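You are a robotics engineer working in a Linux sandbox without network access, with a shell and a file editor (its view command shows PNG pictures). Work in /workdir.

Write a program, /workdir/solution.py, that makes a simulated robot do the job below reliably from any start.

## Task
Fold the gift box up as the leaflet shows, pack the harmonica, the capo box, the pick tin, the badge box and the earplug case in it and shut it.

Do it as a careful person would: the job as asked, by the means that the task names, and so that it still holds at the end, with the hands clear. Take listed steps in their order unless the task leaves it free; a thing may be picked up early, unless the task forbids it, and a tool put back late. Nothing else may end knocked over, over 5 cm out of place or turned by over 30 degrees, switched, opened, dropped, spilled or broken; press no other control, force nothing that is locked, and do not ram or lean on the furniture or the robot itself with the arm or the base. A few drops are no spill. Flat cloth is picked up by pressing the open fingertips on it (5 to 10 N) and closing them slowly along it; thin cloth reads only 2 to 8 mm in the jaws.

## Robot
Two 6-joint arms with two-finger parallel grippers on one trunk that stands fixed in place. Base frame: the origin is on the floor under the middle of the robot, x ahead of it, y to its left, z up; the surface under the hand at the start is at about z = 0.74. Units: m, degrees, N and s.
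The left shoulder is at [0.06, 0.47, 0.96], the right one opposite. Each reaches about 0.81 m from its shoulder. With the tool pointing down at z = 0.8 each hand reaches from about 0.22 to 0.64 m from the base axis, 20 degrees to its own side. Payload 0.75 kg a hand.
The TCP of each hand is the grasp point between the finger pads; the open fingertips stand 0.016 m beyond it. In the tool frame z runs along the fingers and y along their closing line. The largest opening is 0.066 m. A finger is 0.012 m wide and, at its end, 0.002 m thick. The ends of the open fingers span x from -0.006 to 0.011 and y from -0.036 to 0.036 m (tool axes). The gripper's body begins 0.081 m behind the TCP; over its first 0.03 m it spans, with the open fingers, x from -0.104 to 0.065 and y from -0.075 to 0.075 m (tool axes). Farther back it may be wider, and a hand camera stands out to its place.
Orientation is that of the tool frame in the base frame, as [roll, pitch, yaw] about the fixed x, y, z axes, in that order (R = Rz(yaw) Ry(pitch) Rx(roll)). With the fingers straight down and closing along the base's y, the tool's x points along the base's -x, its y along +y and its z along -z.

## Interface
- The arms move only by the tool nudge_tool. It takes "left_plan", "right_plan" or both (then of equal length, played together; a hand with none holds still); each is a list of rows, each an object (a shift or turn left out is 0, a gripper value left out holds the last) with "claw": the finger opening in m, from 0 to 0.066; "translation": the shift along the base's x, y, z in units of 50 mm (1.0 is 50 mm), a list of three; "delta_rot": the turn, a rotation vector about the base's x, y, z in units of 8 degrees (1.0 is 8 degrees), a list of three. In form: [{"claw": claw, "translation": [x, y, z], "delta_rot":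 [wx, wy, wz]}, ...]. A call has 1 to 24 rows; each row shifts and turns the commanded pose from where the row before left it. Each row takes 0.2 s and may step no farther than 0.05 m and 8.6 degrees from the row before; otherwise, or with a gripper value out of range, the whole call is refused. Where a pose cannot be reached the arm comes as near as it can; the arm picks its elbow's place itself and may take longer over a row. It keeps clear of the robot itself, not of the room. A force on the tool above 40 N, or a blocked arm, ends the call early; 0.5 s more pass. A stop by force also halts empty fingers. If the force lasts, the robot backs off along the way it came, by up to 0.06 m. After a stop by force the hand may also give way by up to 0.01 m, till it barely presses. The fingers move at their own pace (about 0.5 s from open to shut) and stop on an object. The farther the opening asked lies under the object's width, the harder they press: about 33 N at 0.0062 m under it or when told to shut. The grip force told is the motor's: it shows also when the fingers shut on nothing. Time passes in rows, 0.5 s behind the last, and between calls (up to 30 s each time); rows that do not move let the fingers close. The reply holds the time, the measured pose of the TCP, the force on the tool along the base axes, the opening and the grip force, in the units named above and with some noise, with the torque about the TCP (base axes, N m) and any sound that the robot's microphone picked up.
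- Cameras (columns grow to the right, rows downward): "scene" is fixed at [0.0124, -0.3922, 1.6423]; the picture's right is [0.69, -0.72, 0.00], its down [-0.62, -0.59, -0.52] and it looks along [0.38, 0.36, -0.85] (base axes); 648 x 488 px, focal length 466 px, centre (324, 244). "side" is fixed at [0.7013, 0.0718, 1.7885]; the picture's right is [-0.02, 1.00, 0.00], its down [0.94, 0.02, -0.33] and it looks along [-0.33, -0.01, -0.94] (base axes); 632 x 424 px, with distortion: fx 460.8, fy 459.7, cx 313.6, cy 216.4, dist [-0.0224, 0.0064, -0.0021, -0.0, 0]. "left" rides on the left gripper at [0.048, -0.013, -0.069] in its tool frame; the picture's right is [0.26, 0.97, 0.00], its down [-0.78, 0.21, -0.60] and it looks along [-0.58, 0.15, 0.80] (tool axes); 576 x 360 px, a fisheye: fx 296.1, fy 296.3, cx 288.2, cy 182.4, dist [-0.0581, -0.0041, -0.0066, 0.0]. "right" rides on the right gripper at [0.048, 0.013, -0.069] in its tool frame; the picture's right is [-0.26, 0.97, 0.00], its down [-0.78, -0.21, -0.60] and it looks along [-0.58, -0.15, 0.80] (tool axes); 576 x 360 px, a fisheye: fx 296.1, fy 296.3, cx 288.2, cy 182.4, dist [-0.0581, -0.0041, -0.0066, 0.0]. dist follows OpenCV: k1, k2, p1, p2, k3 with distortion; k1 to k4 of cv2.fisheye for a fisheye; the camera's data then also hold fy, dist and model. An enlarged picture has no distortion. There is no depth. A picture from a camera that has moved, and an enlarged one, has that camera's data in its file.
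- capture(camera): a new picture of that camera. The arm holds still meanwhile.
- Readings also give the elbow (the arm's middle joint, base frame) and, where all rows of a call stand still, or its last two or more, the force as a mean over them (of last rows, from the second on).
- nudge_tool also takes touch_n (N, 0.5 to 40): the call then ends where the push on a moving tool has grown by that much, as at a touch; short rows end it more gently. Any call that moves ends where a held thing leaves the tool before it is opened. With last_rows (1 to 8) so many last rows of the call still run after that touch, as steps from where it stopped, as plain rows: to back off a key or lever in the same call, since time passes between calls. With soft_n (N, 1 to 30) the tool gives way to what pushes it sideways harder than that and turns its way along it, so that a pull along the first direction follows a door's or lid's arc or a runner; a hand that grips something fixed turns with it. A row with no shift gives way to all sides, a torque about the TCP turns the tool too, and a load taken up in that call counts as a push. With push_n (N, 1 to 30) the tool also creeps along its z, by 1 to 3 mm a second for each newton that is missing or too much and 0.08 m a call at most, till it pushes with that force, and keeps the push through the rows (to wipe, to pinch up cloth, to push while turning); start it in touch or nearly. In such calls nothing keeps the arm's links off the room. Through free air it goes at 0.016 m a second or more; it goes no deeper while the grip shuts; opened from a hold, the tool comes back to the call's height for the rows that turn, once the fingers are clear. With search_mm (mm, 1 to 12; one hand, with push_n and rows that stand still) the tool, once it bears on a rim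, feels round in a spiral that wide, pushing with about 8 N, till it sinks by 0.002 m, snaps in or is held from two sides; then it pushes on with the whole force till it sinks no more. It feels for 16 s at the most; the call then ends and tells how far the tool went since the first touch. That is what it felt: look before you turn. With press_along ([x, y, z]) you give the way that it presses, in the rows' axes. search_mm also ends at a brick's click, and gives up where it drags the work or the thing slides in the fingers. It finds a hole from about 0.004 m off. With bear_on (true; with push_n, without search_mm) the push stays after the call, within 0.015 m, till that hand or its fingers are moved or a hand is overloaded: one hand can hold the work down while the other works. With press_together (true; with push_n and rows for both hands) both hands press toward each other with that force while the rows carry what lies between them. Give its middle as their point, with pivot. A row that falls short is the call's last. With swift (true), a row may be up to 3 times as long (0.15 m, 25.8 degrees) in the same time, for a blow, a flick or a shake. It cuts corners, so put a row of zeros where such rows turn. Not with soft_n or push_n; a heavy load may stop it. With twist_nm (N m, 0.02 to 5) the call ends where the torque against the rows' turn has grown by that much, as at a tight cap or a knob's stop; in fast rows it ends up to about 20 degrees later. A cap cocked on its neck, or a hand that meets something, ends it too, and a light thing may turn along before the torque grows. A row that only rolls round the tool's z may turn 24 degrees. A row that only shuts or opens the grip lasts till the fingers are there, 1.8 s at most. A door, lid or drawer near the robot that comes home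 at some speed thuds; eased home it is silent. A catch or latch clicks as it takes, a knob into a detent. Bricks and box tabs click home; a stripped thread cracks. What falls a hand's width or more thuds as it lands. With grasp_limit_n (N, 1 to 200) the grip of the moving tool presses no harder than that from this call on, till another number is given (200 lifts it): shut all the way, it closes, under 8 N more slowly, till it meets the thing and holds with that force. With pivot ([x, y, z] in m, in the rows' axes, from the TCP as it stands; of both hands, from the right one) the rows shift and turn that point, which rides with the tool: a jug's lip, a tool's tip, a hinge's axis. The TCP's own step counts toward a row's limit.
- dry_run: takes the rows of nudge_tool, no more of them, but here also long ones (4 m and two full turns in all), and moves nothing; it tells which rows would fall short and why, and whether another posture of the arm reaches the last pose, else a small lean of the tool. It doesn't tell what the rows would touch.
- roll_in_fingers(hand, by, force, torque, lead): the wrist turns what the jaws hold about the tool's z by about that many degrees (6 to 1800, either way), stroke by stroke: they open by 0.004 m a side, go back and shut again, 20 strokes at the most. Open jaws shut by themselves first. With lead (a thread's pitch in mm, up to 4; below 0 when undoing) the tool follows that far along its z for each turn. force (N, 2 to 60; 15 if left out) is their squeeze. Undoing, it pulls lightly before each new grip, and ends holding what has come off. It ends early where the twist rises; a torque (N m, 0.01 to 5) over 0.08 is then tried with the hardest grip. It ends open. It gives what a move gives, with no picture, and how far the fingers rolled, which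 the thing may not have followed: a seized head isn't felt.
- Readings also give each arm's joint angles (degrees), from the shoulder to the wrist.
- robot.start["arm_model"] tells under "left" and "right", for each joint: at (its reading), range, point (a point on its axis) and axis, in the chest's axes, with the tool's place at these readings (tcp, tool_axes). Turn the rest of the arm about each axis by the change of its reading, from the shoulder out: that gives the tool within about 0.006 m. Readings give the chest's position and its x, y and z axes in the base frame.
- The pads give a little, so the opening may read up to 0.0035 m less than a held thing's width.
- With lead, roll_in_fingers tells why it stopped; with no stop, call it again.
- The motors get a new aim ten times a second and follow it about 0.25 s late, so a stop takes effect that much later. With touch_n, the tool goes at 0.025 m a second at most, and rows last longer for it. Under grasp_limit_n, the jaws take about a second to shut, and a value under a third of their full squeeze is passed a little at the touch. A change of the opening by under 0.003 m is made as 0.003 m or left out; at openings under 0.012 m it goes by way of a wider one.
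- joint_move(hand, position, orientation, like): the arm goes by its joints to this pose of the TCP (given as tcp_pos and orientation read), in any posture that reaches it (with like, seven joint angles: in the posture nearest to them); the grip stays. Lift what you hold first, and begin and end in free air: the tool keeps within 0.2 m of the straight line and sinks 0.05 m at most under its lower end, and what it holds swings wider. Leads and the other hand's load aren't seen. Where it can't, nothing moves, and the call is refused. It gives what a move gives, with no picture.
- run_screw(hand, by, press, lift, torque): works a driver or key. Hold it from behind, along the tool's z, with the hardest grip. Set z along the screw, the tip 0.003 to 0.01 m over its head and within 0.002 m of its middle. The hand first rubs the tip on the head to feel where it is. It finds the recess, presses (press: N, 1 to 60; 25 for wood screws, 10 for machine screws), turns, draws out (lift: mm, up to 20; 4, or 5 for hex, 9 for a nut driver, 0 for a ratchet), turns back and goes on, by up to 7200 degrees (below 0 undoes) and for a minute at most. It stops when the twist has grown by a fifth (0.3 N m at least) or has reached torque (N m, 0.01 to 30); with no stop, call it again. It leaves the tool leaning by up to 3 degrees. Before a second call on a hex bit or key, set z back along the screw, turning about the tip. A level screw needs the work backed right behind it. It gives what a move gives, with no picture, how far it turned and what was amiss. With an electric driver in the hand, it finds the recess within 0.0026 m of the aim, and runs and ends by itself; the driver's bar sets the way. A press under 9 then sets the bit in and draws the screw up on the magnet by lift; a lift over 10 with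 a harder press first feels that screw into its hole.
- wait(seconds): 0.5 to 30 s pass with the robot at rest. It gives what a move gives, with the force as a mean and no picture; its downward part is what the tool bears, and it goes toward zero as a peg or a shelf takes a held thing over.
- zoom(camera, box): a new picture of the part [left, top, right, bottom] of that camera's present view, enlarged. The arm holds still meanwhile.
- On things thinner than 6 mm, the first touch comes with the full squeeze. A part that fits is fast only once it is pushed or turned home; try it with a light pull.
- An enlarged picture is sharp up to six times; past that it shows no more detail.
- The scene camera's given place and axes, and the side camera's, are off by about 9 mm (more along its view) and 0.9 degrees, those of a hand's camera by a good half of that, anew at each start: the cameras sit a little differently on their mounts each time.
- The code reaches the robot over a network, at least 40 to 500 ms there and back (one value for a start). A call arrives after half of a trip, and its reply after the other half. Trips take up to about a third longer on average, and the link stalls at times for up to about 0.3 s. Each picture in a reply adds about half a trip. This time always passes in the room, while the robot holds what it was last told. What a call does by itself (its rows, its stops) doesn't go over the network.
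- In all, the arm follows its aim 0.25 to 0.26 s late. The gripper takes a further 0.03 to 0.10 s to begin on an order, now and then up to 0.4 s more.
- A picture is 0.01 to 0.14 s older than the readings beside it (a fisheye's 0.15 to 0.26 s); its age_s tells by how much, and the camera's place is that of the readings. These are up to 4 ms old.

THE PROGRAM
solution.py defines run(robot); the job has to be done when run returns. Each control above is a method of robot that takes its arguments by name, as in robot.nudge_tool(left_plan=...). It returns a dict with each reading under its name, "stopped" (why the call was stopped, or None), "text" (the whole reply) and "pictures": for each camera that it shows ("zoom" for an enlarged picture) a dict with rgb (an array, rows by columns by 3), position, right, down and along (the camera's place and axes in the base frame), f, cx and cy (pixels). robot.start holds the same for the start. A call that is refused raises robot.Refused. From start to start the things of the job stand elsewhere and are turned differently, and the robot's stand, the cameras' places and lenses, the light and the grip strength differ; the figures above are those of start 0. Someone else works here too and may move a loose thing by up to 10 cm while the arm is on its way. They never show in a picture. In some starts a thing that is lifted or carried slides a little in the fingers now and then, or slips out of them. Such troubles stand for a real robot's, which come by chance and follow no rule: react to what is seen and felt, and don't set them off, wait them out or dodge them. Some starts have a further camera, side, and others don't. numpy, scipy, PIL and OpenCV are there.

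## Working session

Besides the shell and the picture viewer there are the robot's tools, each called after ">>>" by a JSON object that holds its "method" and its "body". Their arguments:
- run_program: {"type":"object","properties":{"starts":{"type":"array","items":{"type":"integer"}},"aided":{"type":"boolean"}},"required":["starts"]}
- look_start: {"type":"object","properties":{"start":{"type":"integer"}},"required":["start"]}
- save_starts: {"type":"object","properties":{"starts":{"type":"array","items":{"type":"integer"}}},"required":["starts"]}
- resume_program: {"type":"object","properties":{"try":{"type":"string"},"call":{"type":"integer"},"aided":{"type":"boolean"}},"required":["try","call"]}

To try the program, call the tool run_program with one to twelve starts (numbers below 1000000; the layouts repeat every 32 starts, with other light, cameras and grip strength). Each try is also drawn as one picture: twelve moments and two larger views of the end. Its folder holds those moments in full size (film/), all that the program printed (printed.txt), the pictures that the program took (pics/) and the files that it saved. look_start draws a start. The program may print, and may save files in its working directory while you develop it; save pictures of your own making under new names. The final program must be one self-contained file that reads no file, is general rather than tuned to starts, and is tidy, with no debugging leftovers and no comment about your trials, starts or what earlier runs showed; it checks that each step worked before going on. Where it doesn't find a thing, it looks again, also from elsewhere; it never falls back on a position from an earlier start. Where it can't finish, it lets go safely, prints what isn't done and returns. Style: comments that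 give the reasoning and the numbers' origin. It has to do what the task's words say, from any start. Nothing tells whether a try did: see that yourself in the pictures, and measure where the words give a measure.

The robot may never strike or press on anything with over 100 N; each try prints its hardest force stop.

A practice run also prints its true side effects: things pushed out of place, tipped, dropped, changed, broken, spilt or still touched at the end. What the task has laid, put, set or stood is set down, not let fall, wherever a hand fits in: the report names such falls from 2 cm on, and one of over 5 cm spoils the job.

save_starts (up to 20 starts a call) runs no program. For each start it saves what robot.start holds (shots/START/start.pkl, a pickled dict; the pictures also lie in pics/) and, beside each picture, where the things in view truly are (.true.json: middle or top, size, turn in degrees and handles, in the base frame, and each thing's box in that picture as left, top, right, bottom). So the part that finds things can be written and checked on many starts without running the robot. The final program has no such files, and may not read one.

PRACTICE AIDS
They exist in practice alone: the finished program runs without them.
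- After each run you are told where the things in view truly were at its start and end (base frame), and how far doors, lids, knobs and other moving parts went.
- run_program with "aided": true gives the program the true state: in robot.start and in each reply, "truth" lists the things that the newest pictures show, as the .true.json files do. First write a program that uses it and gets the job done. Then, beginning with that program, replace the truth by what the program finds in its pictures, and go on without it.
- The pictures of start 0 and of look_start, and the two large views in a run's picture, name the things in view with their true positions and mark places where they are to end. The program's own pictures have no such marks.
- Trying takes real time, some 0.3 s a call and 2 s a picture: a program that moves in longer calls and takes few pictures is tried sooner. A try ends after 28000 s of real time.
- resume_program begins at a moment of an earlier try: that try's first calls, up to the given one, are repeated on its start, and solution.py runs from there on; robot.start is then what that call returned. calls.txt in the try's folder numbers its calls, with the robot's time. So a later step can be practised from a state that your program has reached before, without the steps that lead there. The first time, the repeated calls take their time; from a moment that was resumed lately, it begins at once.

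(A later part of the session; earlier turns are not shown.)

```bash
cd /workdir; cat dev/fold.py; cat dev/e24.py
```

```text
UP=np.array([0,0,1.]); SAID={}
def unit(v): v=np.asarray(v,float); return v/np.linalg.norm(v)
def cs(a): return np.cos(np.radians(a)),np.sin(np.radians(a))
def rest_after(angle): return 0.6*(angle-15)
class Job:
    def __init__(s,g,box):
        s.g=g; s.box=box
        s.front,s.rear=(g.R,g.L) if box.T[1,1]>0 else (g.L,g.R)
    def vec(s,v): return s.box.T[:3,:3]@np.asarray(v,float)
    def pt(s,p): return s.box.T[:3,3]+s.vec(p)/1e3
    def local(s,p): return app(inv(s.box.T),p)*1e3
    def hand(s,p,z,top,finger=None,gap=0):
        z=unit(s.vec(z)); x=-s.vec(top); x=unit(x-z*(x@z)); y=np.cross(z,x)
        side=0 if finger is None else np.sign(y@s.vec(finger))
        return pose(s.pt(p)-side*y*gap/2e3,np.array([x,y,z]).T)
    def say(s,a,tag):
        g=s.g; b=g.truth.get('gift box',{}); e=a.now()[:3,3]-a.goal()[:3,3]
        print(g.n,tag,(e*1e3).round().astype(int),f'gap {a.gap*1e3:.1f}',b.get('centre'),b.get('yaw'),' '.join(f'{k}:{v:.0f}' for k,v in angles(g).items() if abs(v-SAID.get(k,0))>1.5 and not SAID.update({k:v})))
    def route(s,a,T,height=0.12):
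        here=a.goal(); z=TABLE+height
        def raised(T): return pose(UP*max(z-T[2,3],0))@T
        Q=a.line([raised(here)]) if here[2,3]<z-0.002 else []
        keep=a.aim
        try:
            if Q: a.aim=Q[-1]
            Q+=a.swing(raised(T)); a.aim=Q[-1]
            if T[2,3]<z-0.002: Q+=a.line([T])
        finally: a.aim=keep
        return Q
    def go(s,a,T,claw=None,height=0.12):
        if claw is not None and abs(a.gap-claw)>0.002: s.g.claw(a,claw)
        s.g.play({a:s.route(a,T,height)})
    def hold(s,a,p,z,top,force=16):
        g=s.g; p=np.array(p,float); s.go(a,s.hand(p+[0,0,12],z,top),claw=0)
        g.line(a,s.hand(p+[0,0,2],z,top),step=0.005,free=False); a.point=np.zeros(3); g.push(a,-force*UP)
    def let_go(s,a,rise=0.03):
        s.g.line(a,pose(UP*rise)@a.goal(),step=0.01,force=[0,0,0],free=False)
    def crease(s,a,name,H,out,length,top,inset=6.5,tilt=0,most=45,names=(),enough=None):
        g=s.g; H=np.array(H,float); out=np.array(out,float); top=np.array(top,float); along=np.cross(UP,out); pin=H-out*inset+UP*2.5
        def at(lean,gap,z=0):
            c,n=cs(lean); d=out*n-UP*c; d=d*cs(tilt)[0]+along*cs(tilt)[1]
            y=out*c+UP*n; x=np.cross(y,d); x*=np.sign(x@top)
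            return s.hand(pin+UP*(z+5*abs(cs(tilt)[1])),d,x,-out,gap)
        def move(*goals,claw=None,force=None,**kw):
            S=[]
            for lean,gap,step in goals:
                n=int(max(abs(lean-now[0])/step,abs(gap-now[1])/10))+1; S+=list(np.linspace(now,[lean,gap],n+1)[1:]); now[:]=lean,gap
            a.point=app(inv(at(lean,gap)),s.pt(pin)); Q=[a.aim]
            for l,w in S: Q+=[a.joints(at(l,w),Q[-1])]
            if any(q is None for q in Q): raise Trouble('crease out of reach')
            g.play({a:Q[1:]},{a:claw},False,{} if force is None else {a:force},**kw)
        def lean_now(): y=a.now()[:3,1]; return np.degrees(np.arcsin(y[2]*np.sign(y@s.vec(out))))
        level=-1.9; now=[level,66]; N=14
        def grip(): return g.last[a.h+'_grasp_force']
        def strokes_():
            g.line(a,at(level,66,7),step=0.006); a.point=app(inv(a.goal()),s.pt(pin)); g.line(a,at(level,66),step=0.004,free=False)
            g.push(a,-N*UP); now[:]=level,66; s.say(a,f'down {lean_now():.1f}')
            for i in range(2):
                if abs(lean_now()-level)>0.35: move((now[0]+level-lean_now(),66,1)); s.say(a,f'level {lean_now():.1f}')
            for i in range(6):
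                flat=s.box.ang[name]<8
                g.claw(a,(length-13)/1e3 if flat else 0,8); first=a.gap*1e3
                if MOCK: first=(58,50,45,3)[i]; g.claw(a,first/1e3)
                move((now[0],first,1)); second=a.gap*1e3
                if second>6: move((18,second,1.5 if flat else 3),(29 if flat else 45,second,2 if flat else 3))
                s.say(a,f'pinch {first:.1f} {second:.1f} lean')
                if a.gap<0.0012 or flat and a.gap<(length-10)/1e3: return False
                if a.gap<0.02 and not enough:
                    if a.gap>0.005: move((15,3,5),force=-5*UP)
                    g.claw(a,0.003 if MOCK else 0,16); move((most,3,4),force=-8*UP); s.say(a,'clamp'); move((-10,3,6),force=-3*UP); s.box.ang[name]=70; return True
                s.box.ang[name]=11 if flat else 27 if i<2 else 38
                if a.gap<0.03: move((10,a.gap*1e3,5),force=-3*UP)
                else: g.push(a,-3*UP,2)
                move((level,66,5),claw=0.066)
                if enough and s.box.ang[name]>=enough: return True
                g.push(a,-N*UP,2)
        for attempt in range(4):
            s.go(a,at(level,66,28),claw=0.066); relocate(g,s.box,a,names=[*names,name][:len(names)+(attempt>0)])
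            try: clamped=strokes_()
            except Trouble: clamped=False
            g.line(a,pose(UP*0.008)@a.goal(),step=0.003,force=[0,0,0],claw=min(a.gap+0.025,0.066) if 0.0012<a.gap<0.038 else None,free=False); s.let_go(a,0.07); s.say(a,'raised')
            if clamped: return
        raise Trouble(name+' will not come up')
    def flatten(s,a,name,H,out,r,z,top,most,secs=20):
        g=s.g; out=np.array(out,float); H=np.array(H,float)
        def at(t,du=0):
            c,n=cs(t); return s.hand(H+out*(r*c+1.5*n+du)+UP*(1.5+r*n-1.5*c),z,top,out,66)
        s.go(a,at(90,du=32),claw=0.066); g.line(a,*[at(t) for t in np.r_[90:141:10]],step=0.008,free=False)
        g.line(a,*[at(t) for t in np.r_[147:most-2:7,most]],step=0.003,free=False); s.say(a,f'pressed {a.F.round()}')
        g.call('wait',seconds=secs); s.say(a,'held')
        g.line(a,*[at(t) for t in (150,130,110,90)],at(90,du=16),step=0.012,free=False); s.let_go(a,0.03); s.say(a,'free'); s.box.ang[name]=90
    def back_ear(s,a,sx,last=148,lean=27,secs=20):
        """pushes a back ear round with the shut fingertips"""
        g=s.g; name='back ear'+'-+'[sx>0]; H=np.array([sx*96.5,73.3,38]); z=s.toward(a,H,lean if sx>0 else 5); top=(-0.3,1,0) if sx>0 else (0,-1,0)
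        R=s.box.T[:3,:3].T@s.hand(H,z,top)[:3,:3]
        tip=np.array([[x,y*(1.9+0.47*d),-d] for d in (0,15/cs(lean)[0]) for x in (5+0.18*d,-5-0.376*d) for y in (-1,1)])@R.T
        def at(t,off=0):
            c,n=cs(t); along=np.array([-sx*n,c,0]); normal=np.array([sx*c,n,0]); k=(tip@normal).argmin()
            return s.hand(H+along*36+normal*(1.5+off)-tip[k]*[1,1,0],z,top)
        t=s.box.ang[name]; s.go(a,at(t,12),claw=0)
        g.line(a,*[at(t) for t in np.arange(last,t,-12)[::-1]],step=0.012,free=False); s.say(a,'ear over'); g.call('wait',seconds=secs); s.say(a,'held')
        g.line(a,*[at(t) for t in np.linspace(last,90,5)],at(90,10),step=0.015,free=False); s.let_go(a,0.05); s.say(a,'ear free'); s.box.ang[name]=90
    def toward(s,a,p,lean):
        """the tool's z, leaning back toward the arm's shoulder, in the box's axes"""
        d=p-s.local(SH[a.h]); d[2]=0; c,n=cs(lean); return unit(d)*n-UP*c
    def ear(s,a,end,sx,last=140,r=48,lean=12):
        """grips an ear low down and swings it round its crease; end -1 is the front"""
        g=s.g; side='side'+'-+'[sx>0]; name=('front','back')[end>0]+' ear'+'-+'[sx>0]
        def at(t,S=88,up=0):
            F=Box(np.eye(4),{side:S,name:t}).frames()[name]; p=app(F,np.array([sx*117,end*(73.3+r),1.5])/1e3)*1e3; n=F[:3,2]
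            z=s.toward(a,p,lean); return s.hand(p+UP*up,z-n*(z@n),-sx*end*F[:3,1])
        t=max(s.box.ang[name],-15); s.go(a,at(t),claw=0.066); g.claw(a,0.003 if MOCK else 0); s.say(a,'ear gripped')
        g.line(a,*[at(t) for t in np.arange(last,t,-7)[::-1]],turn=8,free=False); g.call('wait',seconds=8); s.say(a,'ear over')
        g.line(a,*[at(t) for t in np.linspace(last,105,4)],step=0.02,free=False); g.line(a,*[at(t) for t in (95,85,78)],step=0.02,claw=0.012,free=False); s.say(a,'ear back')
        g.claw(a,0.03); s.let_go(a,0.06); s.say(a,'ear free')
        s.box.ang[name]=76
    def roll(s,a,top):
        g=s.g; start=s.box.ang['inner']
        def tip(f,t,i,d=33):
            F=Box(np.eye(4),{'front':f,'top':t,'inner':i}).frames()['inner']; p=lambda d:app(F,[0,-0.1364-d/1e3,0])*1e3
            c,n=cs(70); return p(52)-(52-d)*np.array([0,-c,n]) if f+t+i<70 else p(d)
        def at(p,lean,gap): c,n=cs(lean); return s.hand(p,(0,n,-c),top,(0,c,n),gap)
        def go(K,gaps=None):
            Q=[a.aim]; W=[]
            for n,k in enumerate(K):
                p=tip(*k); lean=np.clip(np.degrees(np.arctan2(p[2]-30,p[1]+81)),0,45); back=-81-max(80-k[0],0)*2-(3 if lean>10 else 0) if lean>0 else -79
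                gap=min((p[1]-back)/cs(lean)[0],66) if gaps is None else gaps[n]
                Q.append(a.joints(at(p,lean,gap),Q[-1])); W.append(gap/1e3)
            g.play({a:Q[1:]},{a:W[:1]+W[:-1]},False); s.say(a,f'roll {k} {lean:.0f} {gap:.0f}')
        def steps(n,*K): return np.concatenate([np.linspace(p,q,n+1)[1:] for p,q in zip(K,K[1:])])
        p=tip(0,0,start); s.go(a,at(p+[0,-16,0],45,0),claw=0); g.line(a,at(p+[0,-3,0],45,0),step=0.007)
        go(steps(4,(0,0,start,33),(12,7,46,33),(35,11,55,33)),[0]*8)
        go([(35,11,55,33)]*9,[14,21,28,35,42,50,58,66,66])
        K=[(35,11,55,33),(50,12,57,33),(64,13,60,33),(74,15,65,33),(80,20,72,33),(83,26,82,34),(84,33,93,36),(85,42,106,39),(86,52,118,42),(88,60,119,42)]
        for p,q in zip(K,K[1:]): go(steps(4,p,q))
        g.line(a,s.hand((0,-73,16),(0,0,-1),top),claw=0.006,free=False); s.say(a,'pinched')
        g.line(a,s.hand((0,-73,7),(0,0,-1),top),step=0.003,free=False); s.say(a,'down')
    def lift_lid(s,a,most=54):
        g=s.g
        def at(t,up=0):
            F=Box(np.eye(4),{'back':t}).frames()['lid']; c,n=cs(38)
            return s.hand(app(F,np.array([-91.8,192,24+up])/1e3)*1e3,F[:3,:3]@[0,-n,-c],F[:3,:3]@[0,-1,0])
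        s.go(a,at(0),claw=0.03); g.claw(a,0.003 if MOCK else 0,20); s.say(a,'wing gripped')
        g.line(a,*[at(t) for t in np.linspace(0,most,12)[1:]],free=False); s.say(a,'lifted'); g.call('wait',seconds=8)
        g.line(a,*[at(t) for t in np.linspace(most,30,6)[1:]],free=False); g.claw(a,0.03); g.line(a,at(30,45)); s.say(a,'released'); s.box.ang['back']=20
    def on_lid(s,back,lid,d=115,off=0):
        A=back+lid; lean=np.interp(A,[25,55,90,180],[50,62,62,38]); c,n=cs(lean); F=Box(np.eye(4),{'back':back,'lid':lid}).frames()['lid']
        return s.hand(app(F,np.array([0,129.6+d,-5*abs(cs(A+lean-90)[0])-off])/1e3)*1e3,(0,-n,-c),(0,-c,n))
    def raise_back(s,a):
        g=s.g; t=s.box.ang['back']; first=s.on_lid(t,0,125,28)
        s.go(a,pose(s.vec([0,0.05,0]))@first,claw=0,height=0.2); g.line(a,first,step=0.02); s.say(a,'under')
        for k in ((38,5,125,10),(50,10,105,0),(65,8,65,0),(80,5,30,0),(90,5,12,-3)): g.line(a,s.on_lid(*k),step=0.015,free=False); s.say(a,f'up {k}')
        g.call('wait',seconds=10); s.say(a,'held')
        g.line(a,*[s.on_lid(*k) for k in ((80,5,30,0),(65,5,55,0),(50,5,80,5),(45,5,80,25))],step=0.02,free=False); s.say(a,'free'); s.box.ang['back']=50
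    def on_flap(s,lid,flap,r,off=0):
        F=Box(np.eye(4),{'back':90,'lid':lid,'flap':flap}).frames()['flap']; c,n=cs(55)
        return s.hand(app(F,np.array([0,272.7+r,-3-off])/1e3)*1e3,(0,n,-c),(0,c,n))
    def sweep_flap(s,a,most=98):
        g=s.g
        def at(t,r=36,off=0):
            F=Box(np.eye(4),{'flap':t}).frames()['flap']; c,n=cs(np.interp(t,[30,90],[45,35]))
            return s.hand(app(F,np.array([0,272.7+r,-2-off])/1e3)*1e3,(0,-n,-c),(1,0,0))
        t=s.box.ang['flap']; c,n=cs(45); low=lambda y:s.hand((0,y,6),(0,-n,-c),(1,0,0))
        s.go(a,low(330),claw=0); g.line(a,low(305),step=0.008,free=False); s.say(a,'under flap')
        g.line(a,at(55,36,6),*[at(t) for t in np.linspace(65,most,5)],step=0.008,free=False); s.say(a,'flap over')
        g.line(a,at(75),at(60,36,8),step=0.012,free=False); g.line(a,pose(s.vec([0,0.03,0.04]))@a.goal()); s.say(a,'flap free'); s.box.ang['flap']=52
def horn(j,y,z):
    c,n=cs(25); return j.hand((0,y-2,z),(0,n,-c),(1,0,0))
def body(g,j,box,F,B):
    MOCK or sync(g)
    def low(lid,y=-32):
        c,n=cs(50); return j.hand((0,y,54.6+(76.5-y)/np.tan(np.radians(lid))+1.5/cs(lid)[1]+3),(0,-n,-c),(0,-c,n))
    bias=np.zeros(3)
    def lower(lid,tag):
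        nonlocal bias
        for i in range(2):
            g.line(B,pose(bias)@low(lid),step=0.006,free=False); e=low(lid)[2,3]-B.now()[2,3]
            if e>-0.002: break
            bias=bias+UP*e
        j.say(B,f'{tag} {lid} bias {bias*1e3}')
    g.line(B,j.on_lid(90,55,128),step=0.01,free=False); j.say(B,'out'); lower(58,'a')
    j.let_go(F,0.002); g.line(F,j.hand((0,-120,70),(0,1,-1),(1,0,0))); j.say(B,'let go')
    lower(66,'b')
    g.swing(F,horn(j,-115,82)); j.say(F,'ready'); MOCK or print(j.local(np.array(g.truth['gift box']['centre'])))
    for y,z in ((-85,72),(-70,63),(-61,61)): g.line(F,horn(j,y,z),step=0.005,free=False); j.say(F,f'horn {y}')
    for k,y in ((71,-62),(76,-64),(79,-66)): lower(k,'c'); g.line(F,horn(j,y,61),free=False)
    g.line(F,horn(j,-130,85),step=0.012); j.say(F,'away')
    for k in (85,90): lower(k,'d')
    B.point=np.zeros(3); g.push(B,-8*UP); j.say(B,'8'); g.call('wait',seconds=30); j.let_go(B,0.015); j.say(B,'off');  j.let_go(B,0.02); j.say(B,'off'); j.let_go(B,0.06); peek(g,j.pt((0,0,60)),0.4)
    for i in range(2): g.call('wait',seconds=30); print(angles(g))
def run(robot): session(robot,'056_start23',441,body)
```

```bash
cd /workdir; for f in e13 e14 e15 e16 e17 e18 e19 e20 e21 e22 e23 e25; do echo "## $f"; cat dev/$f.py; done; cat dev/mock.py dev/shape.py dev/base.py; cat t.sh mk.sh; ls runs | tail -20
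```

```text
## e13
def body(g,j,box,F,B):
    j.crease(F,'side-',(-96.5,-30,0),(-1,0,0),53,(0,1,0))
    g.swing(F,j.hand((20,-100,130),(0,-0.1,-1),(0,1,0)),claw=0.066); relocate(g,box,F,names=['side-'])
    j.crease(F,'side+',(96.5,-40,0),(1,0,0),53,(0,1,0),tilt=8,names=['side-'])
    g.swing(F,j.hand((0,-100,130),(0,-0.1,-1),(0,1,0)),claw=0.066); relocate(g,box,F,names=['side-','side+'])
    j.crease(F,'inner',(0,-136.4,0),(0,-1,0),52,(1,0,0),5,enough=25)
    g.swing(F,j.hand((0,-150,130),(0,-0.1,-1),(0,1,0)),claw=0.066); relocate(g,box,F,names=['side-','side+','inner'])
    j.hold(B,(0,55,0),(0,-0.7,-1),(1,0,0),20)
    j.ear(F,-1,-1,(0,0.1,-1),(-1,0.3,0)); j.ear(F,-1,1,(0.05,0.1,-1),(1,-0.3,0))
    j.roll(F,(1,0,0)); peek(g,j.pt((0,-60,20)),0.4)
def run(robot): session(robot,'008_start23','cal',body)
## e14
def body(g,j,box,F,B):
    a=F; out=np.array([1.,0,0]); pin=np.array([90,-40,2.5]); tilt=8; along=np.cross(UP,out)
    def at(lean,gap,z=0):
        c,n=cs(lean); d=out*n-UP*c; d=d*cs(tilt)[0]+along*cs(tilt)[1]; y=out*c+UP*n; x=np.cross(y,d); x*=np.sign(x[1])
        return j.hand(pin+UP*(z+0.7),d,x,-out,gap)
    def rep(tag):
        T=a.now(); sg=np.sign(T[:3,1]@j.vec(out)); A,B=[j.local(app(T,[0,k*sg*a.gap/2,0])) for k in (-1,1)]; th=angles(g).get('+side',0)
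        print(g.n,tag,f'gap {a.gap*1e3:.1f} grip {g.last["right_grasp_force"]:.1f} A',A.round(1),'B',B.round(1),'F',a.F.round(),g.truth['gift box']['centre'],th,f'edge-B {1.5+53.1*cs(th)[1]+1.5*cs(th)[0]-B[2]:.1f}')
    for S,N in ((8,14),(5,14)):
        lean=-1.9
        j.go(a,at(lean,66,28),claw=0.066,height=0.06); relocate(g,box,a,names=['side-'])
        g.line(a,at(lean,66,7),step=0.006); a.point=app(inv(a.goal()),j.pt(pin)); g.line(a,at(lean,66),step=0.004,free=False)
        g.push(a,-N*UP); rep(f'down {S} {N}'); g.claw(a,0.04,S); w=a.gap*1e3; rep('pinch')
        for l in (-1.9,1,4,7,7,7,10,13,16):
            g.line(a,at(l,w),free=False); rep(l)
            if a.gap<0.05: break
        j.let_go(a,0.02); g.claw(a,0.066)
def run(robot): session(robot,'029_start23',85,body)
## e15
def body(g,j,box,F,B):
    j.hold(B,(0,100,0),(0,-0.6,-1),(1,0,0),20)
    j.ear(F,-1,-1); j.ear(F,-1,1)
    peek(g,j.pt((0,-60,20)),0.4)
def run(robot): session(robot,'034_start23',138,body)
## e16
def body(g,j,box,F,B):
    box.ang.update({'side-':90,'side+':94,'front ear-':-25,'front ear+':-35,'back ear-':-25,'back ear+':-35})
    j.go(F,j.hand((0,-130,130),(0,0.0,-1),(0,1,0)),claw=0.066); relocate(g,box,F,names=['side-','side+','inner','front ear-','front ear+'])
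    j.ear(F,-1,-1,145); j.ear(F,-1,1,145)
    j.let_go(B,0.02); j.hold(B,(0,50,0),(0,-0.6,-1),(1,0,0),20)
    j.go(F,j.hand((0,-170,110),(0,0.2,-1),(0,1,0)),claw=0.066); relocate(g,box,F,names=['inner'])
    j.roll(F,(1,0,0)); peek(g,j.pt((0,-60,20)),0.4)
def run(robot): session(robot,'043_start23',185,body)
## e17
def body(g,j,box,F,B):
    def st(t): j.say(F,f'{t} {j.local(B.now()[:3,3]).round(1)} {B.F.round()}')
    g.claw(F,0.013,200); st('13')
    g.call('wait',seconds=3); st('w')
    for f in (32,36,40,44):
        g.push(B,-f*UP); st(f'push {f}'); g.call('wait',seconds=3); st('w')
    g.call('wait',seconds=20); st('w')
    z=(0.6,-0.42,-1); top=(0,-1,0); p=np.array([-65,-70,59.])
    j.let_go(B,0.01); g.line(B,j.hand(p+[-30,60,60],z,top)); j.say(B,'off'); g.claw(F,0.016); j.say(F,'open'); g.claw(F,0.066); j.say(F,'open'); j.let_go(F,0.07); j.say(F,'free'); g.snap('right')
def run(robot): session(robot,'046_start23',249,body)
## e18
def body(g,j,box,F,B):
    box.ang.update({'front':90,'top':90,'inner':90,'side-':90,'side+':90,'front ear-':90,'front ear+':90})
    z=(0.6,-0.42,-1); top=(0,-1,0); p=np.array([-65,-70,59.])
    j.let_go(B,0.01); g.line(B,j.hand(p+[-30,60,60],z,top)); j.say(B,'off')
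    g.line(F,j.hand((3,-71,12),(0,0,-1),(1,0,0)),turn=4,free=False); g.claw(F,0.003 if MOCK else 0); F.point=np.zeros(3); g.push(F,-10*UP)
    j.go(B,j.hand((0,130,130),(0,0,-1),(0,-1,0)),claw=0.066); relocate(g,box,B,names=['back ear-','back ear+'])
    j.back_ear(B,-1); j.back_ear(B,1)
    g.push(F,[0,0,0]); g.claw(F,0.03); j.let_go(F,0.07); g.swing(F,park(F))
    j.crease(B,'wing-',(-91.8,217,0),(-1,0,0),45,(0,-1,0))
    j.crease(B,'wing+',(91.8,217,0),(1,0,0),45,(0,-1,0),names=['wing-'])
    j.crease(B,'flap',(0,272.7,0),(0,1,0),45,(1,0,0),names=['wing-','wing+'])
    peek(g,j.pt((0,100,20)),0.5)
def run(robot): session(robot,'047_start23',255,body)
## e19
def body(g,j,box,F,B):
    j.go(B,j.hand((0,240,130),(0,0,-1),(0,-1,0)),claw=0.066); relocate(g,box,B,names=['wing-','wing+','flap'])
    j.hold(F,(0,45,0),(0,0.35,-1),(1,0,0),20)
    j.flatten(B,'wing-',(-91.8,215,0),(-1,0,0),38,(0,-0.1,-1),(0,-1,0),158)
    j.flatten(B,'wing+',(91.8,215,0),(1,0,0),38,(0,-0.1,-1),(0,-1,0),158)
    j.flatten(B,'flap',(0,272.7,0),(0,1,0),38,(0.1,0,-1),(1,0,0),175)
    j.go(B,j.hand((0,240,130),(0,0,-1),(0,-1,0)),claw=0.066); relocate(g,box,B,names=['wing-','wing+','flap'])
    peek(g,j.pt((0,100,20)),0.5)
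def run(robot): session(robot,'048_start23',387,body)
## e20
def body(g,j,box,F,B):
    MOCK or sync(g); g.line(F,j.hand((0,-73,56),(0,1,-1),(1,0,0)),free=False,turn=3)
    g.line(B,j.on_lid(90,54,100),j.on_lid(90,62,100),free=False); j.say(B,'62')
    j.let_go(F,0.002); g.line(F,j.hand((0,-120,70),(0,1,-1),(1,0,0))); j.say(B,'let go'); g.swing(F,j.on_flap(62,88,30,25)); j.say(B,'let go'); MOCK or sync(g)
    g.line(B,j.on_lid(90,62,100),free=False); j.say(B,'62'); g.snap('right')
    g.line(F,j.on_flap(62,88,30),j.on_flap(62,106,30),step=0.006,free=False); j.say(F,'pushed')
    K=[(66,106,29),(70,105,27),(74,105,24),(77,104,20)]
    for k in K: g.play({B:B.line([j.on_lid(90,k[0],100)],0.005),F:F.line([j.on_flap(*k)],0.005)},free=False); j.say(F,f'{k}')
    g.line(F,j.on_flap(77,104,20,50),step=0.012); j.say(F,'away')
    for k in (82,87,90): g.line(B,j.on_lid(90,k,100),step=0.006,free=False); j.say(B,f'{k} {B.F.round()}')
    B.point=np.zeros(3); g.push(B,-12*UP); j.say(B,'12'); j.let_go(B,0.015); j.say(B,'off');  j.let_go(B,0.02); j.say(B,'off'); peek(g,j.pt((0,0,60)),0.5)
def run(robot): session(robot,'052_start23',441,body)
## e21
def body(g,j,box,F,B):
    j.say(B,'start')
    for f in (18,24,30): g.push(B,-f*UP); j.say(B,f'{f} {B.F.round()} {j.local(B.now()[:3,3]).round(1)} {angles(g)}')
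    g.call('wait',seconds=30); j.say(B,'held'); peek(g,j.pt((0,0,60)),0.4)
    j.let_go(B,0.015); j.say(B,'off');  j.let_go(B,0.02); j.say(B,'off'); j.let_go(B,0.06); j.say(B,'off'); print(angles(g))
def run(robot): session(robot,'053_start23',458,body)
## e22
def body(g,j,box,F,B):
    g.push(B,-3*UP,2); g.claw(B,0.066); j.let_go(B,0.07); box.ang['flap']=30
    j.go(B,j.hand((0,240,130),(0,0,-1),(0,-1,0)),claw=0.066); relocate(g,box,B,names=['wing-','wing+','flap'])
    j.hold(F,(0,45,0),(0,0.35,-1),(1,0,0),20)
    j.flatten(B,'wing-',(-91.8,215,0),(-1,0,0),38,(0,-0.1,-1),(0,-1,0),155)
    j.flatten(B,'wing+',(91.8,215,0),(1,0,0),38,(0,-0.1,-1),(0,-1,0),155)
    j.sweep_flap(B)
    j.let_go(F,0.02); j.hold(F,(0,-25,0),(0,0,-1),(1,0,0),18); MOCK or sync(g)
    j.lift_lid(B); MOCK or sync(g); j.raise_back(B); MOCK or sync(g)
    j.let_go(F,0.02); j.hold(F,(0,-73,54),(0,1,-1),(1,0,0),12)
    for K in ([(k,5) for k in range(45,91,8)],[(90,k) for k in range(10,47,6)],[(90,52),(90,57)]): g.line(B,*[j.on_lid(*k,85) for k in K],free=False); j.say(B,f'{K[-1]}')
def run(robot): session(robot,'048_start23',375,body)
## e23
def horn(j,y,z):
    c,n=cs(25); return j.hand((0,y-2,z),(0,n,-c),(1,0,0))
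def body(g,j,box,F,B):
    g.push(B,-3*UP,2); g.claw(B,0.066); j.let_go(B,0.07); box.ang['flap']=30
    j.crease(B,'flap',(0,272.7,0),(0,1,0),45,(1,0,0),most=25,names=['flap'])
    j.go(B,j.hand((0,240,130),(0,0,-1),(0,-1,0)),claw=0.066); relocate(g,box,B,names=['wing-','wing+','flap'])
    j.hold(F,(0,45,0),(0,0.35,-1),(1,0,0),20)
    j.flatten(B,'wing-',(-91.8,215,0),(-1,0,0),38,(0,-0.1,-1),(0,-1,0),158)
    j.flatten(B,'wing+',(91.8,215,0),(1,0,0),38,(0,-0.1,-1),(0,-1,0),158)
    j.let_go(F,0.02); j.hold(F,(0,-25,0),(0,0,-1),(1,0,0),18); MOCK or sync(g)
    j.lift_lid(B); MOCK or sync(g); j.raise_back(B); MOCK or sync(g)
    j.let_go(F,0.02); j.hold(F,(0,-73,54),(0,1,-1),(1,0,0),12)
    for K in ([(k,5) for k in range(45,91,8)],[(90,k) for k in range(10,47,6)],[(90,52),(90,57)]): g.line(B,*[j.on_lid(*k,85) for k in K],free=False); j.say(B,f'{K[-1]}')
    j.let_go(F,0.002); g.line(F,j.hand((0,-120,70),(0,1,-1),(1,0,0))); j.say(B,'let go')
    g.line(B,j.on_lid(90,62,90),j.on_lid(90,67,95),free=False); j.say(B,'67'); MOCK or sync(g)
    g.swing(F,horn(j,-115,82)); j.say(F,'ready'); MOCK or sync(g); peek(g,j.pt((0,0,60)),0.4)
    for y,z in ((-92,80),(-80,70),(-70,63),(-61,61)): g.line(F,horn(j,y,z),step=0.005,free=False); j.say(F,f'horn {y}')
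    for k,y in ((72,-62),(76,-63),(80,-65)): g.play({B:B.line([j.on_lid(90,k,95)],0.005),F:F.line([horn(j,y,61)],0.005)},free=False); j.say(F,f'{k}')
    g.line(F,horn(j,-110,75),step=0.012); j.say(F,'away')
    for k in (84,88,91): g.line(B,j.on_lid(90,k,100),step=0.006,free=False); j.say(B,f'{k} {B.F.round()}')
    B.point=np.zeros(3); g.push(B,-12*UP); j.say(B,'12'); g.call('wait',seconds=20); j.let_go(B,0.015); j.say(B,'off');  j.let_go(B,0.02); j.say(B,'off'); peek(g,j.pt((0,0,60)),0.4)
    for i in range(2): g.call('wait',seconds=30); print(angles(g))
def run(robot): session(robot,'048_start23',375,body)
## e25
def body(g,j,box,F,B):
    for claw,N,z in ((0.066,8,(0,0,-1)),(0,8,(0,0.5,-1))):
        p=np.array([0,0,0.]); j.go(F,j.hand(p+[0,0,12],z,(1,0,0)),claw=claw)
        g.line(F,j.hand(p+[0,0,2],z,(1,0,0)),step=0.005,free=False); F.point=np.zeros(3); g.push(F,-N*UP); j.say(F,'pressed')
        for d in (-15,-30): g.line(F,j.hand(p+[0,d,2],z,(1,0,0)),step=0.005,free=False); j.say(F,f'{d}')
        j.let_go(F)
def run(robot): session(robot,'008_start23','cal',body)
"""Kinematic stand-in for the robot: python3 dev/mock.py START  (runs solution.py)"""
import sys,pickle,runpy,json,glob,os,numpy as np
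exec(open('/workdir/dev/geom.py').read()+open('/workdir/dev/kin.py').read()+open('/workdir/dev/shape.py').read())
SAG=np.array([0,0.17,0.08,0.9,0.5,0]); PLAY=np.array([0.21,1.1,0.54,0.12,0.37,0.26])
class Mock:
    class Refused(Exception): pass
    def __init__(s,n):
        s.start=pickle.load(open(f'/workdir/shots/{n}/start.pkl','rb')); T={}
        for f in glob.glob(f'/workdir/shots/{n}/pics/*.true.json'):
            for t in json.load(open(f))['things']: T[t['name']]=t
        s.start['truth']=list(T.values()); s.q={};s.cmd={};s.s={};s.gap={};s.t=0;s.n=0
        for h in ('left','right'):
            q=np.delete(s.start[h+'_joint angles'],2); s.q[h]=q; s.s[h]=q-SAG*gravity(h,q); s.cmd[h]=fk(h,s.s[h]); s.gap[h]=0.066
    def reply(s):
        s.n+=1; r={'stopped':None,'text':'','pictures':{},'time':s.t}
        for h,q in s.q.items():
            T=fk(h,q); r.update({h+'_tcp_pos':T[:3,3].tolist(),h+'_orientation':Rot.from_matrix(T[:3,:3]).as_euler('xyz',degrees=True).tolist(),h+'_joint angles':np.insert(q,2,0).tolist(),h+'_finger_gap':s.gap[h],h+'_contact_force':[0,0,0],h+'_grasp_force':0,h+'_mean force':[0,0,0]})
        return r
    def nudge_tool(s,left_plan=None,right_plan=None,**kw):
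        worst={}
        for i in range(len(left_plan or right_plan)):
          for h,P in (('left',left_plan),('right',right_plan)):
            for row in (P or [])[i:i+1]:
                t=np.array(row.get('translation',[0,0,0]))*0.05; w=np.array(row.get('delta_rot',[0,0,0]))*8
                assert np.linalg.norm(t)<=0.05 and np.linalg.norm(w)<=8.6 and len(P)<=24
                C=s.cmd[h]=pose(s.cmd[h][:3,3]+t,rv(w)@s.cmd[h][:3,:3]); qc=ik(h,C,s.q[h])
                assert qc is not None
                s.s[h]=np.clip(s.s[h],qc-PLAY,qc+PLAY); s.q[h]=s.s[h]+SAG*gravity(h,s.q[h]); s.gap[h]=row.get('claw',s.gap[h])
          for k,v in {**clearances(s.q,s.gap),**s.boxgaps()}.items():
              if v<0.015: worst[k]=min(worst.get(k,99),round(v*1e3))
          for h,q in s.q.items():
              if abs(q[4])<12: worst[h+' q5']=round(q[4])
              r=np.linalg.norm(fk(h,q,True)[2][4]-SH[h])
              if r>0.56: worst[h+' r']=max(worst.get(h+' r',0),round(r*1e3))
        if worst: print('   ## mock call',s.n+1+getattr(s,'n0',0),worst)
        s.t+=0.5+0.2*len(left_plan or right_plan); return s.reply()
    def boxgaps(s):
        G=s.G; out={}
        if not G.get('STATES'): return out
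        d=pickle.loads(G['STATES'][max(G['STATES'])])
        if d['T'] is None: return out
        for n,F in G['Box'](d['T'],d['ang']).frames().items():
            P=G['PRISMS'][n][0]
            if abs(F[2,2])>0.999 and F[2,3]<0.745: continue
            for h in s.q:
                for a,(A,r) in arm_parts(h,s.q[h],s.gap[h]).items():
                    if a not in ('finger','upper'): out[f'{h[0]}{a}-{n}']=(app(inv(F),A)@P[:,:3].T-P[:,3]).max(1).min()-r+0.005
        return out
    def wait(s,seconds): s.t+=seconds; return s.reply()
    def capture(s,camera): s.n+=1; return {'text':'','stopped':None,'pictures':{camera:s.start['pictures'][camera]}}
    def zoom(s,camera,box): s.n+=1; return {'text':'','stopped':None,'pictures':{'zoom':s.start['pictures'][camera]}}
if __name__=='__main__':
    m=Mock(int(sys.argv[1])); G={}; exec(compile(open('/workdir/solution.py').read(),'solution.py','exec'),G); run=G['run']; m.G=run.__globals__; m.G['MOCK']=True; os.chdir('/workdir/tmp'); run(m); print('calls',m.n,'time',m.t)
from scipy.spatial import cKDTree
def _box(x0,x1,y0,y1,z0,z1,d=8):
    G=np.stack(np.meshgrid(*[np.linspace(a,b,int((b-a)/d)+2) for a,b in ((x0,x1),(y0,y1),(z0,z1))]),-1).reshape(-1,3)
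    return G[(G==[x0,y0,z0]).any(1)|(G==[x1,y1,z1]).any(1)]/1e3
BODY={'bar':_box(-22,22,-75,75,-111,-81),'d405':_box(-104,-20,-22,22,-135,-88),'fish':_box(20,65,-30,30,-100,-62),'motor':_box(-35,35,-35,35,-170,-111)}
def finger_pts(gap):
    P=[]
    for s in (1,-1):
        for d in np.arange(0,97,4.):
            e=min(d,55)
            for x in np.linspace(-5-0.376*e,5+0.18*min(d,70),5):
                for y in (0.106*e,1.9+0.47*e): P.append([x+3.4,s*(gap*500+y),16-d])
    return np.array(P)/1e3
def arm_parts(h,q,gap):
    T,ax,pt=fk(h,q,True); parts={k:(app(T,v),0) for k,v in BODY.items()}; parts['finger']=(app(T,finger_pts(gap)),0)
    parts['wrist']=(np.linspace(pt[4],app(T,[0,0,-0.17]),4),0.035); parts['forearm']=(np.linspace(pt[2],pt[4],30),0.03); parts['upper']=(np.linspace(pt[1],pt[2],30),0.04)
    return parts
def clearances(q,gap):
    P={h:arm_parts(h,q[h],gap[h]) for h in q}; out={}
    for a,(A,ra) in P['left'].items():
        t=cKDTree(A)
        for b,(B,rb) in P['right'].items():
            if np.linalg.norm(A.mean(0)-B.mean(0))<0.33: out[f'L{a}-R{b}']=t.query(B,distance_upper_bound=0.12)[0].min()-ra-rb
    for h in P:
        for a,(A,r) in P[h].items():
            if a!='upper': out[f'{h[0]}{a}-platform']=np.hypot(np.maximum(A[:,0]-0.17,0),np.maximum(A[:,2]-0.835,0)).min()-r
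            if a!='finger': out[f'{h[0]}{a}-table']=A[:,2].min()-r-0.743
            out[f'{h[0]}{a}-leaflet']=(0.60-A[:,0]+np.maximum(A[:,2]-0.74,0)*0.2+10*(abs(A[:,1])>0.3)+10*(A[:,2]>0.98)).min()-r
    return out
import numpy as np, pickle, cv2
from scipy.spatial.transform import Rotation as Rot
np.set_printoptions(precision=4,suppress=True,linewidth=200)
LOG=[]
def rpy(o): return Rot.from_euler('xyz',o,degrees=True).as_matrix()
def rv(v): return Rot.from_rotvec(np.radians(v)).as_matrix()
def rvec(R): return np.degrees(Rot.from_matrix(R).as_rotvec())
DOWN=np.diag([-1.,1,-1])
class Dev:
    def __init__(s,robot):
        s.r=robot; s.last=robot.start; s.n=0
        s.cmd={h:s.meas(h) for h in ('left','right')}
        LOG.append(('start',{},s.strip(robot.start)))
    def strip(s,r):
        d=dict(r); d['pictures']={c:{k:v for k,v in p.items() if k!='rgb'} for c,p in r.get('pictures',{}).items()}; return d
    def call(s,name,**kw):
        r=getattr(s.r,name)(**kw); s.n+=1
        if 'left_tcp_pos' in r: s.last=r
        LOG.append((name,kw,s.strip(r))); return r
    def meas(s,h): return np.array(s.last[h+'_tcp_pos']),rpy(s.last[h+'_orientation'])
    def rows(s,h,p,R,n,claw=None):
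        p0,R0=s.cmd[h]; d=(np.array(p)-p0)/n/0.05; w=rvec(R@R0.T)/n/8
        row={'translation':d.tolist(),'delta_rot':w.tolist()}
        if claw is not None: row['claw']=claw
        s.cmd[h]=(np.array(p,float),R); return [row]*n
    def go(s,tg,step=0.04,ang=8,claw={},**kw):
        tg={h:(np.array(p,float),s.cmd[h][1] if R is None else R) for h,(p,R) in tg.items()}
        n=max([1]+[int(np.ceil(max(np.linalg.norm(p-s.cmd[h][0])/step,np.linalg.norm(rvec(R@s.cmd[h][1].T))/ang))) for h,(p,R) in tg.items()])
        plans={h:s.rows(h,p,R,n,claw.get(h)) for h,(p,R) in tg.items()}
        for i in range(0,n,24):
            r=s.call('nudge_tool',**{h+'_plan':v[i:i+24] for h,v in plans.items()},**kw)
            if r['stopped']: print('STOPPED',r['stopped']); break
        return r
    def show(s,h,tag=''):
        p,R=s.meas(h); c,C=s.cmd[h]
        print(s.n,tag,h,'p',p,'err mm',np.round((p-c)*1000,1),'rot',np.round(rvec(R@C.T),1),'F',s.last[h+'_contact_force'],'gap',s.last[h+'_finger_gap'])
    def save(s): pickle.dump(LOG,open('log.pkl','wb'))
#!/bin/bash
cd /workdir; ./mk.sh dev/$1.py && python3 dev/mock.py ${2:-23} 2>&1 | grep -E "mock|Error|TROUBLE|Trouble|calls|line" | tail -${3:-14}
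#!/bin/bash
cd /workdir; cat dev/geom.py dev/kin.py dev/motion.py dev/vision.py dev/calib.py dev/fold.py "$@" > solution.py
039_start23
040_start23
041_start23
042_start23
043_start23
044_start23
045_start23
046_start23
047_start23
048_start23
049_start23
050_start23
051_start23
052_start23
053_start23
054_start23
055_start23
056_start23
057_start23
058_start23
```

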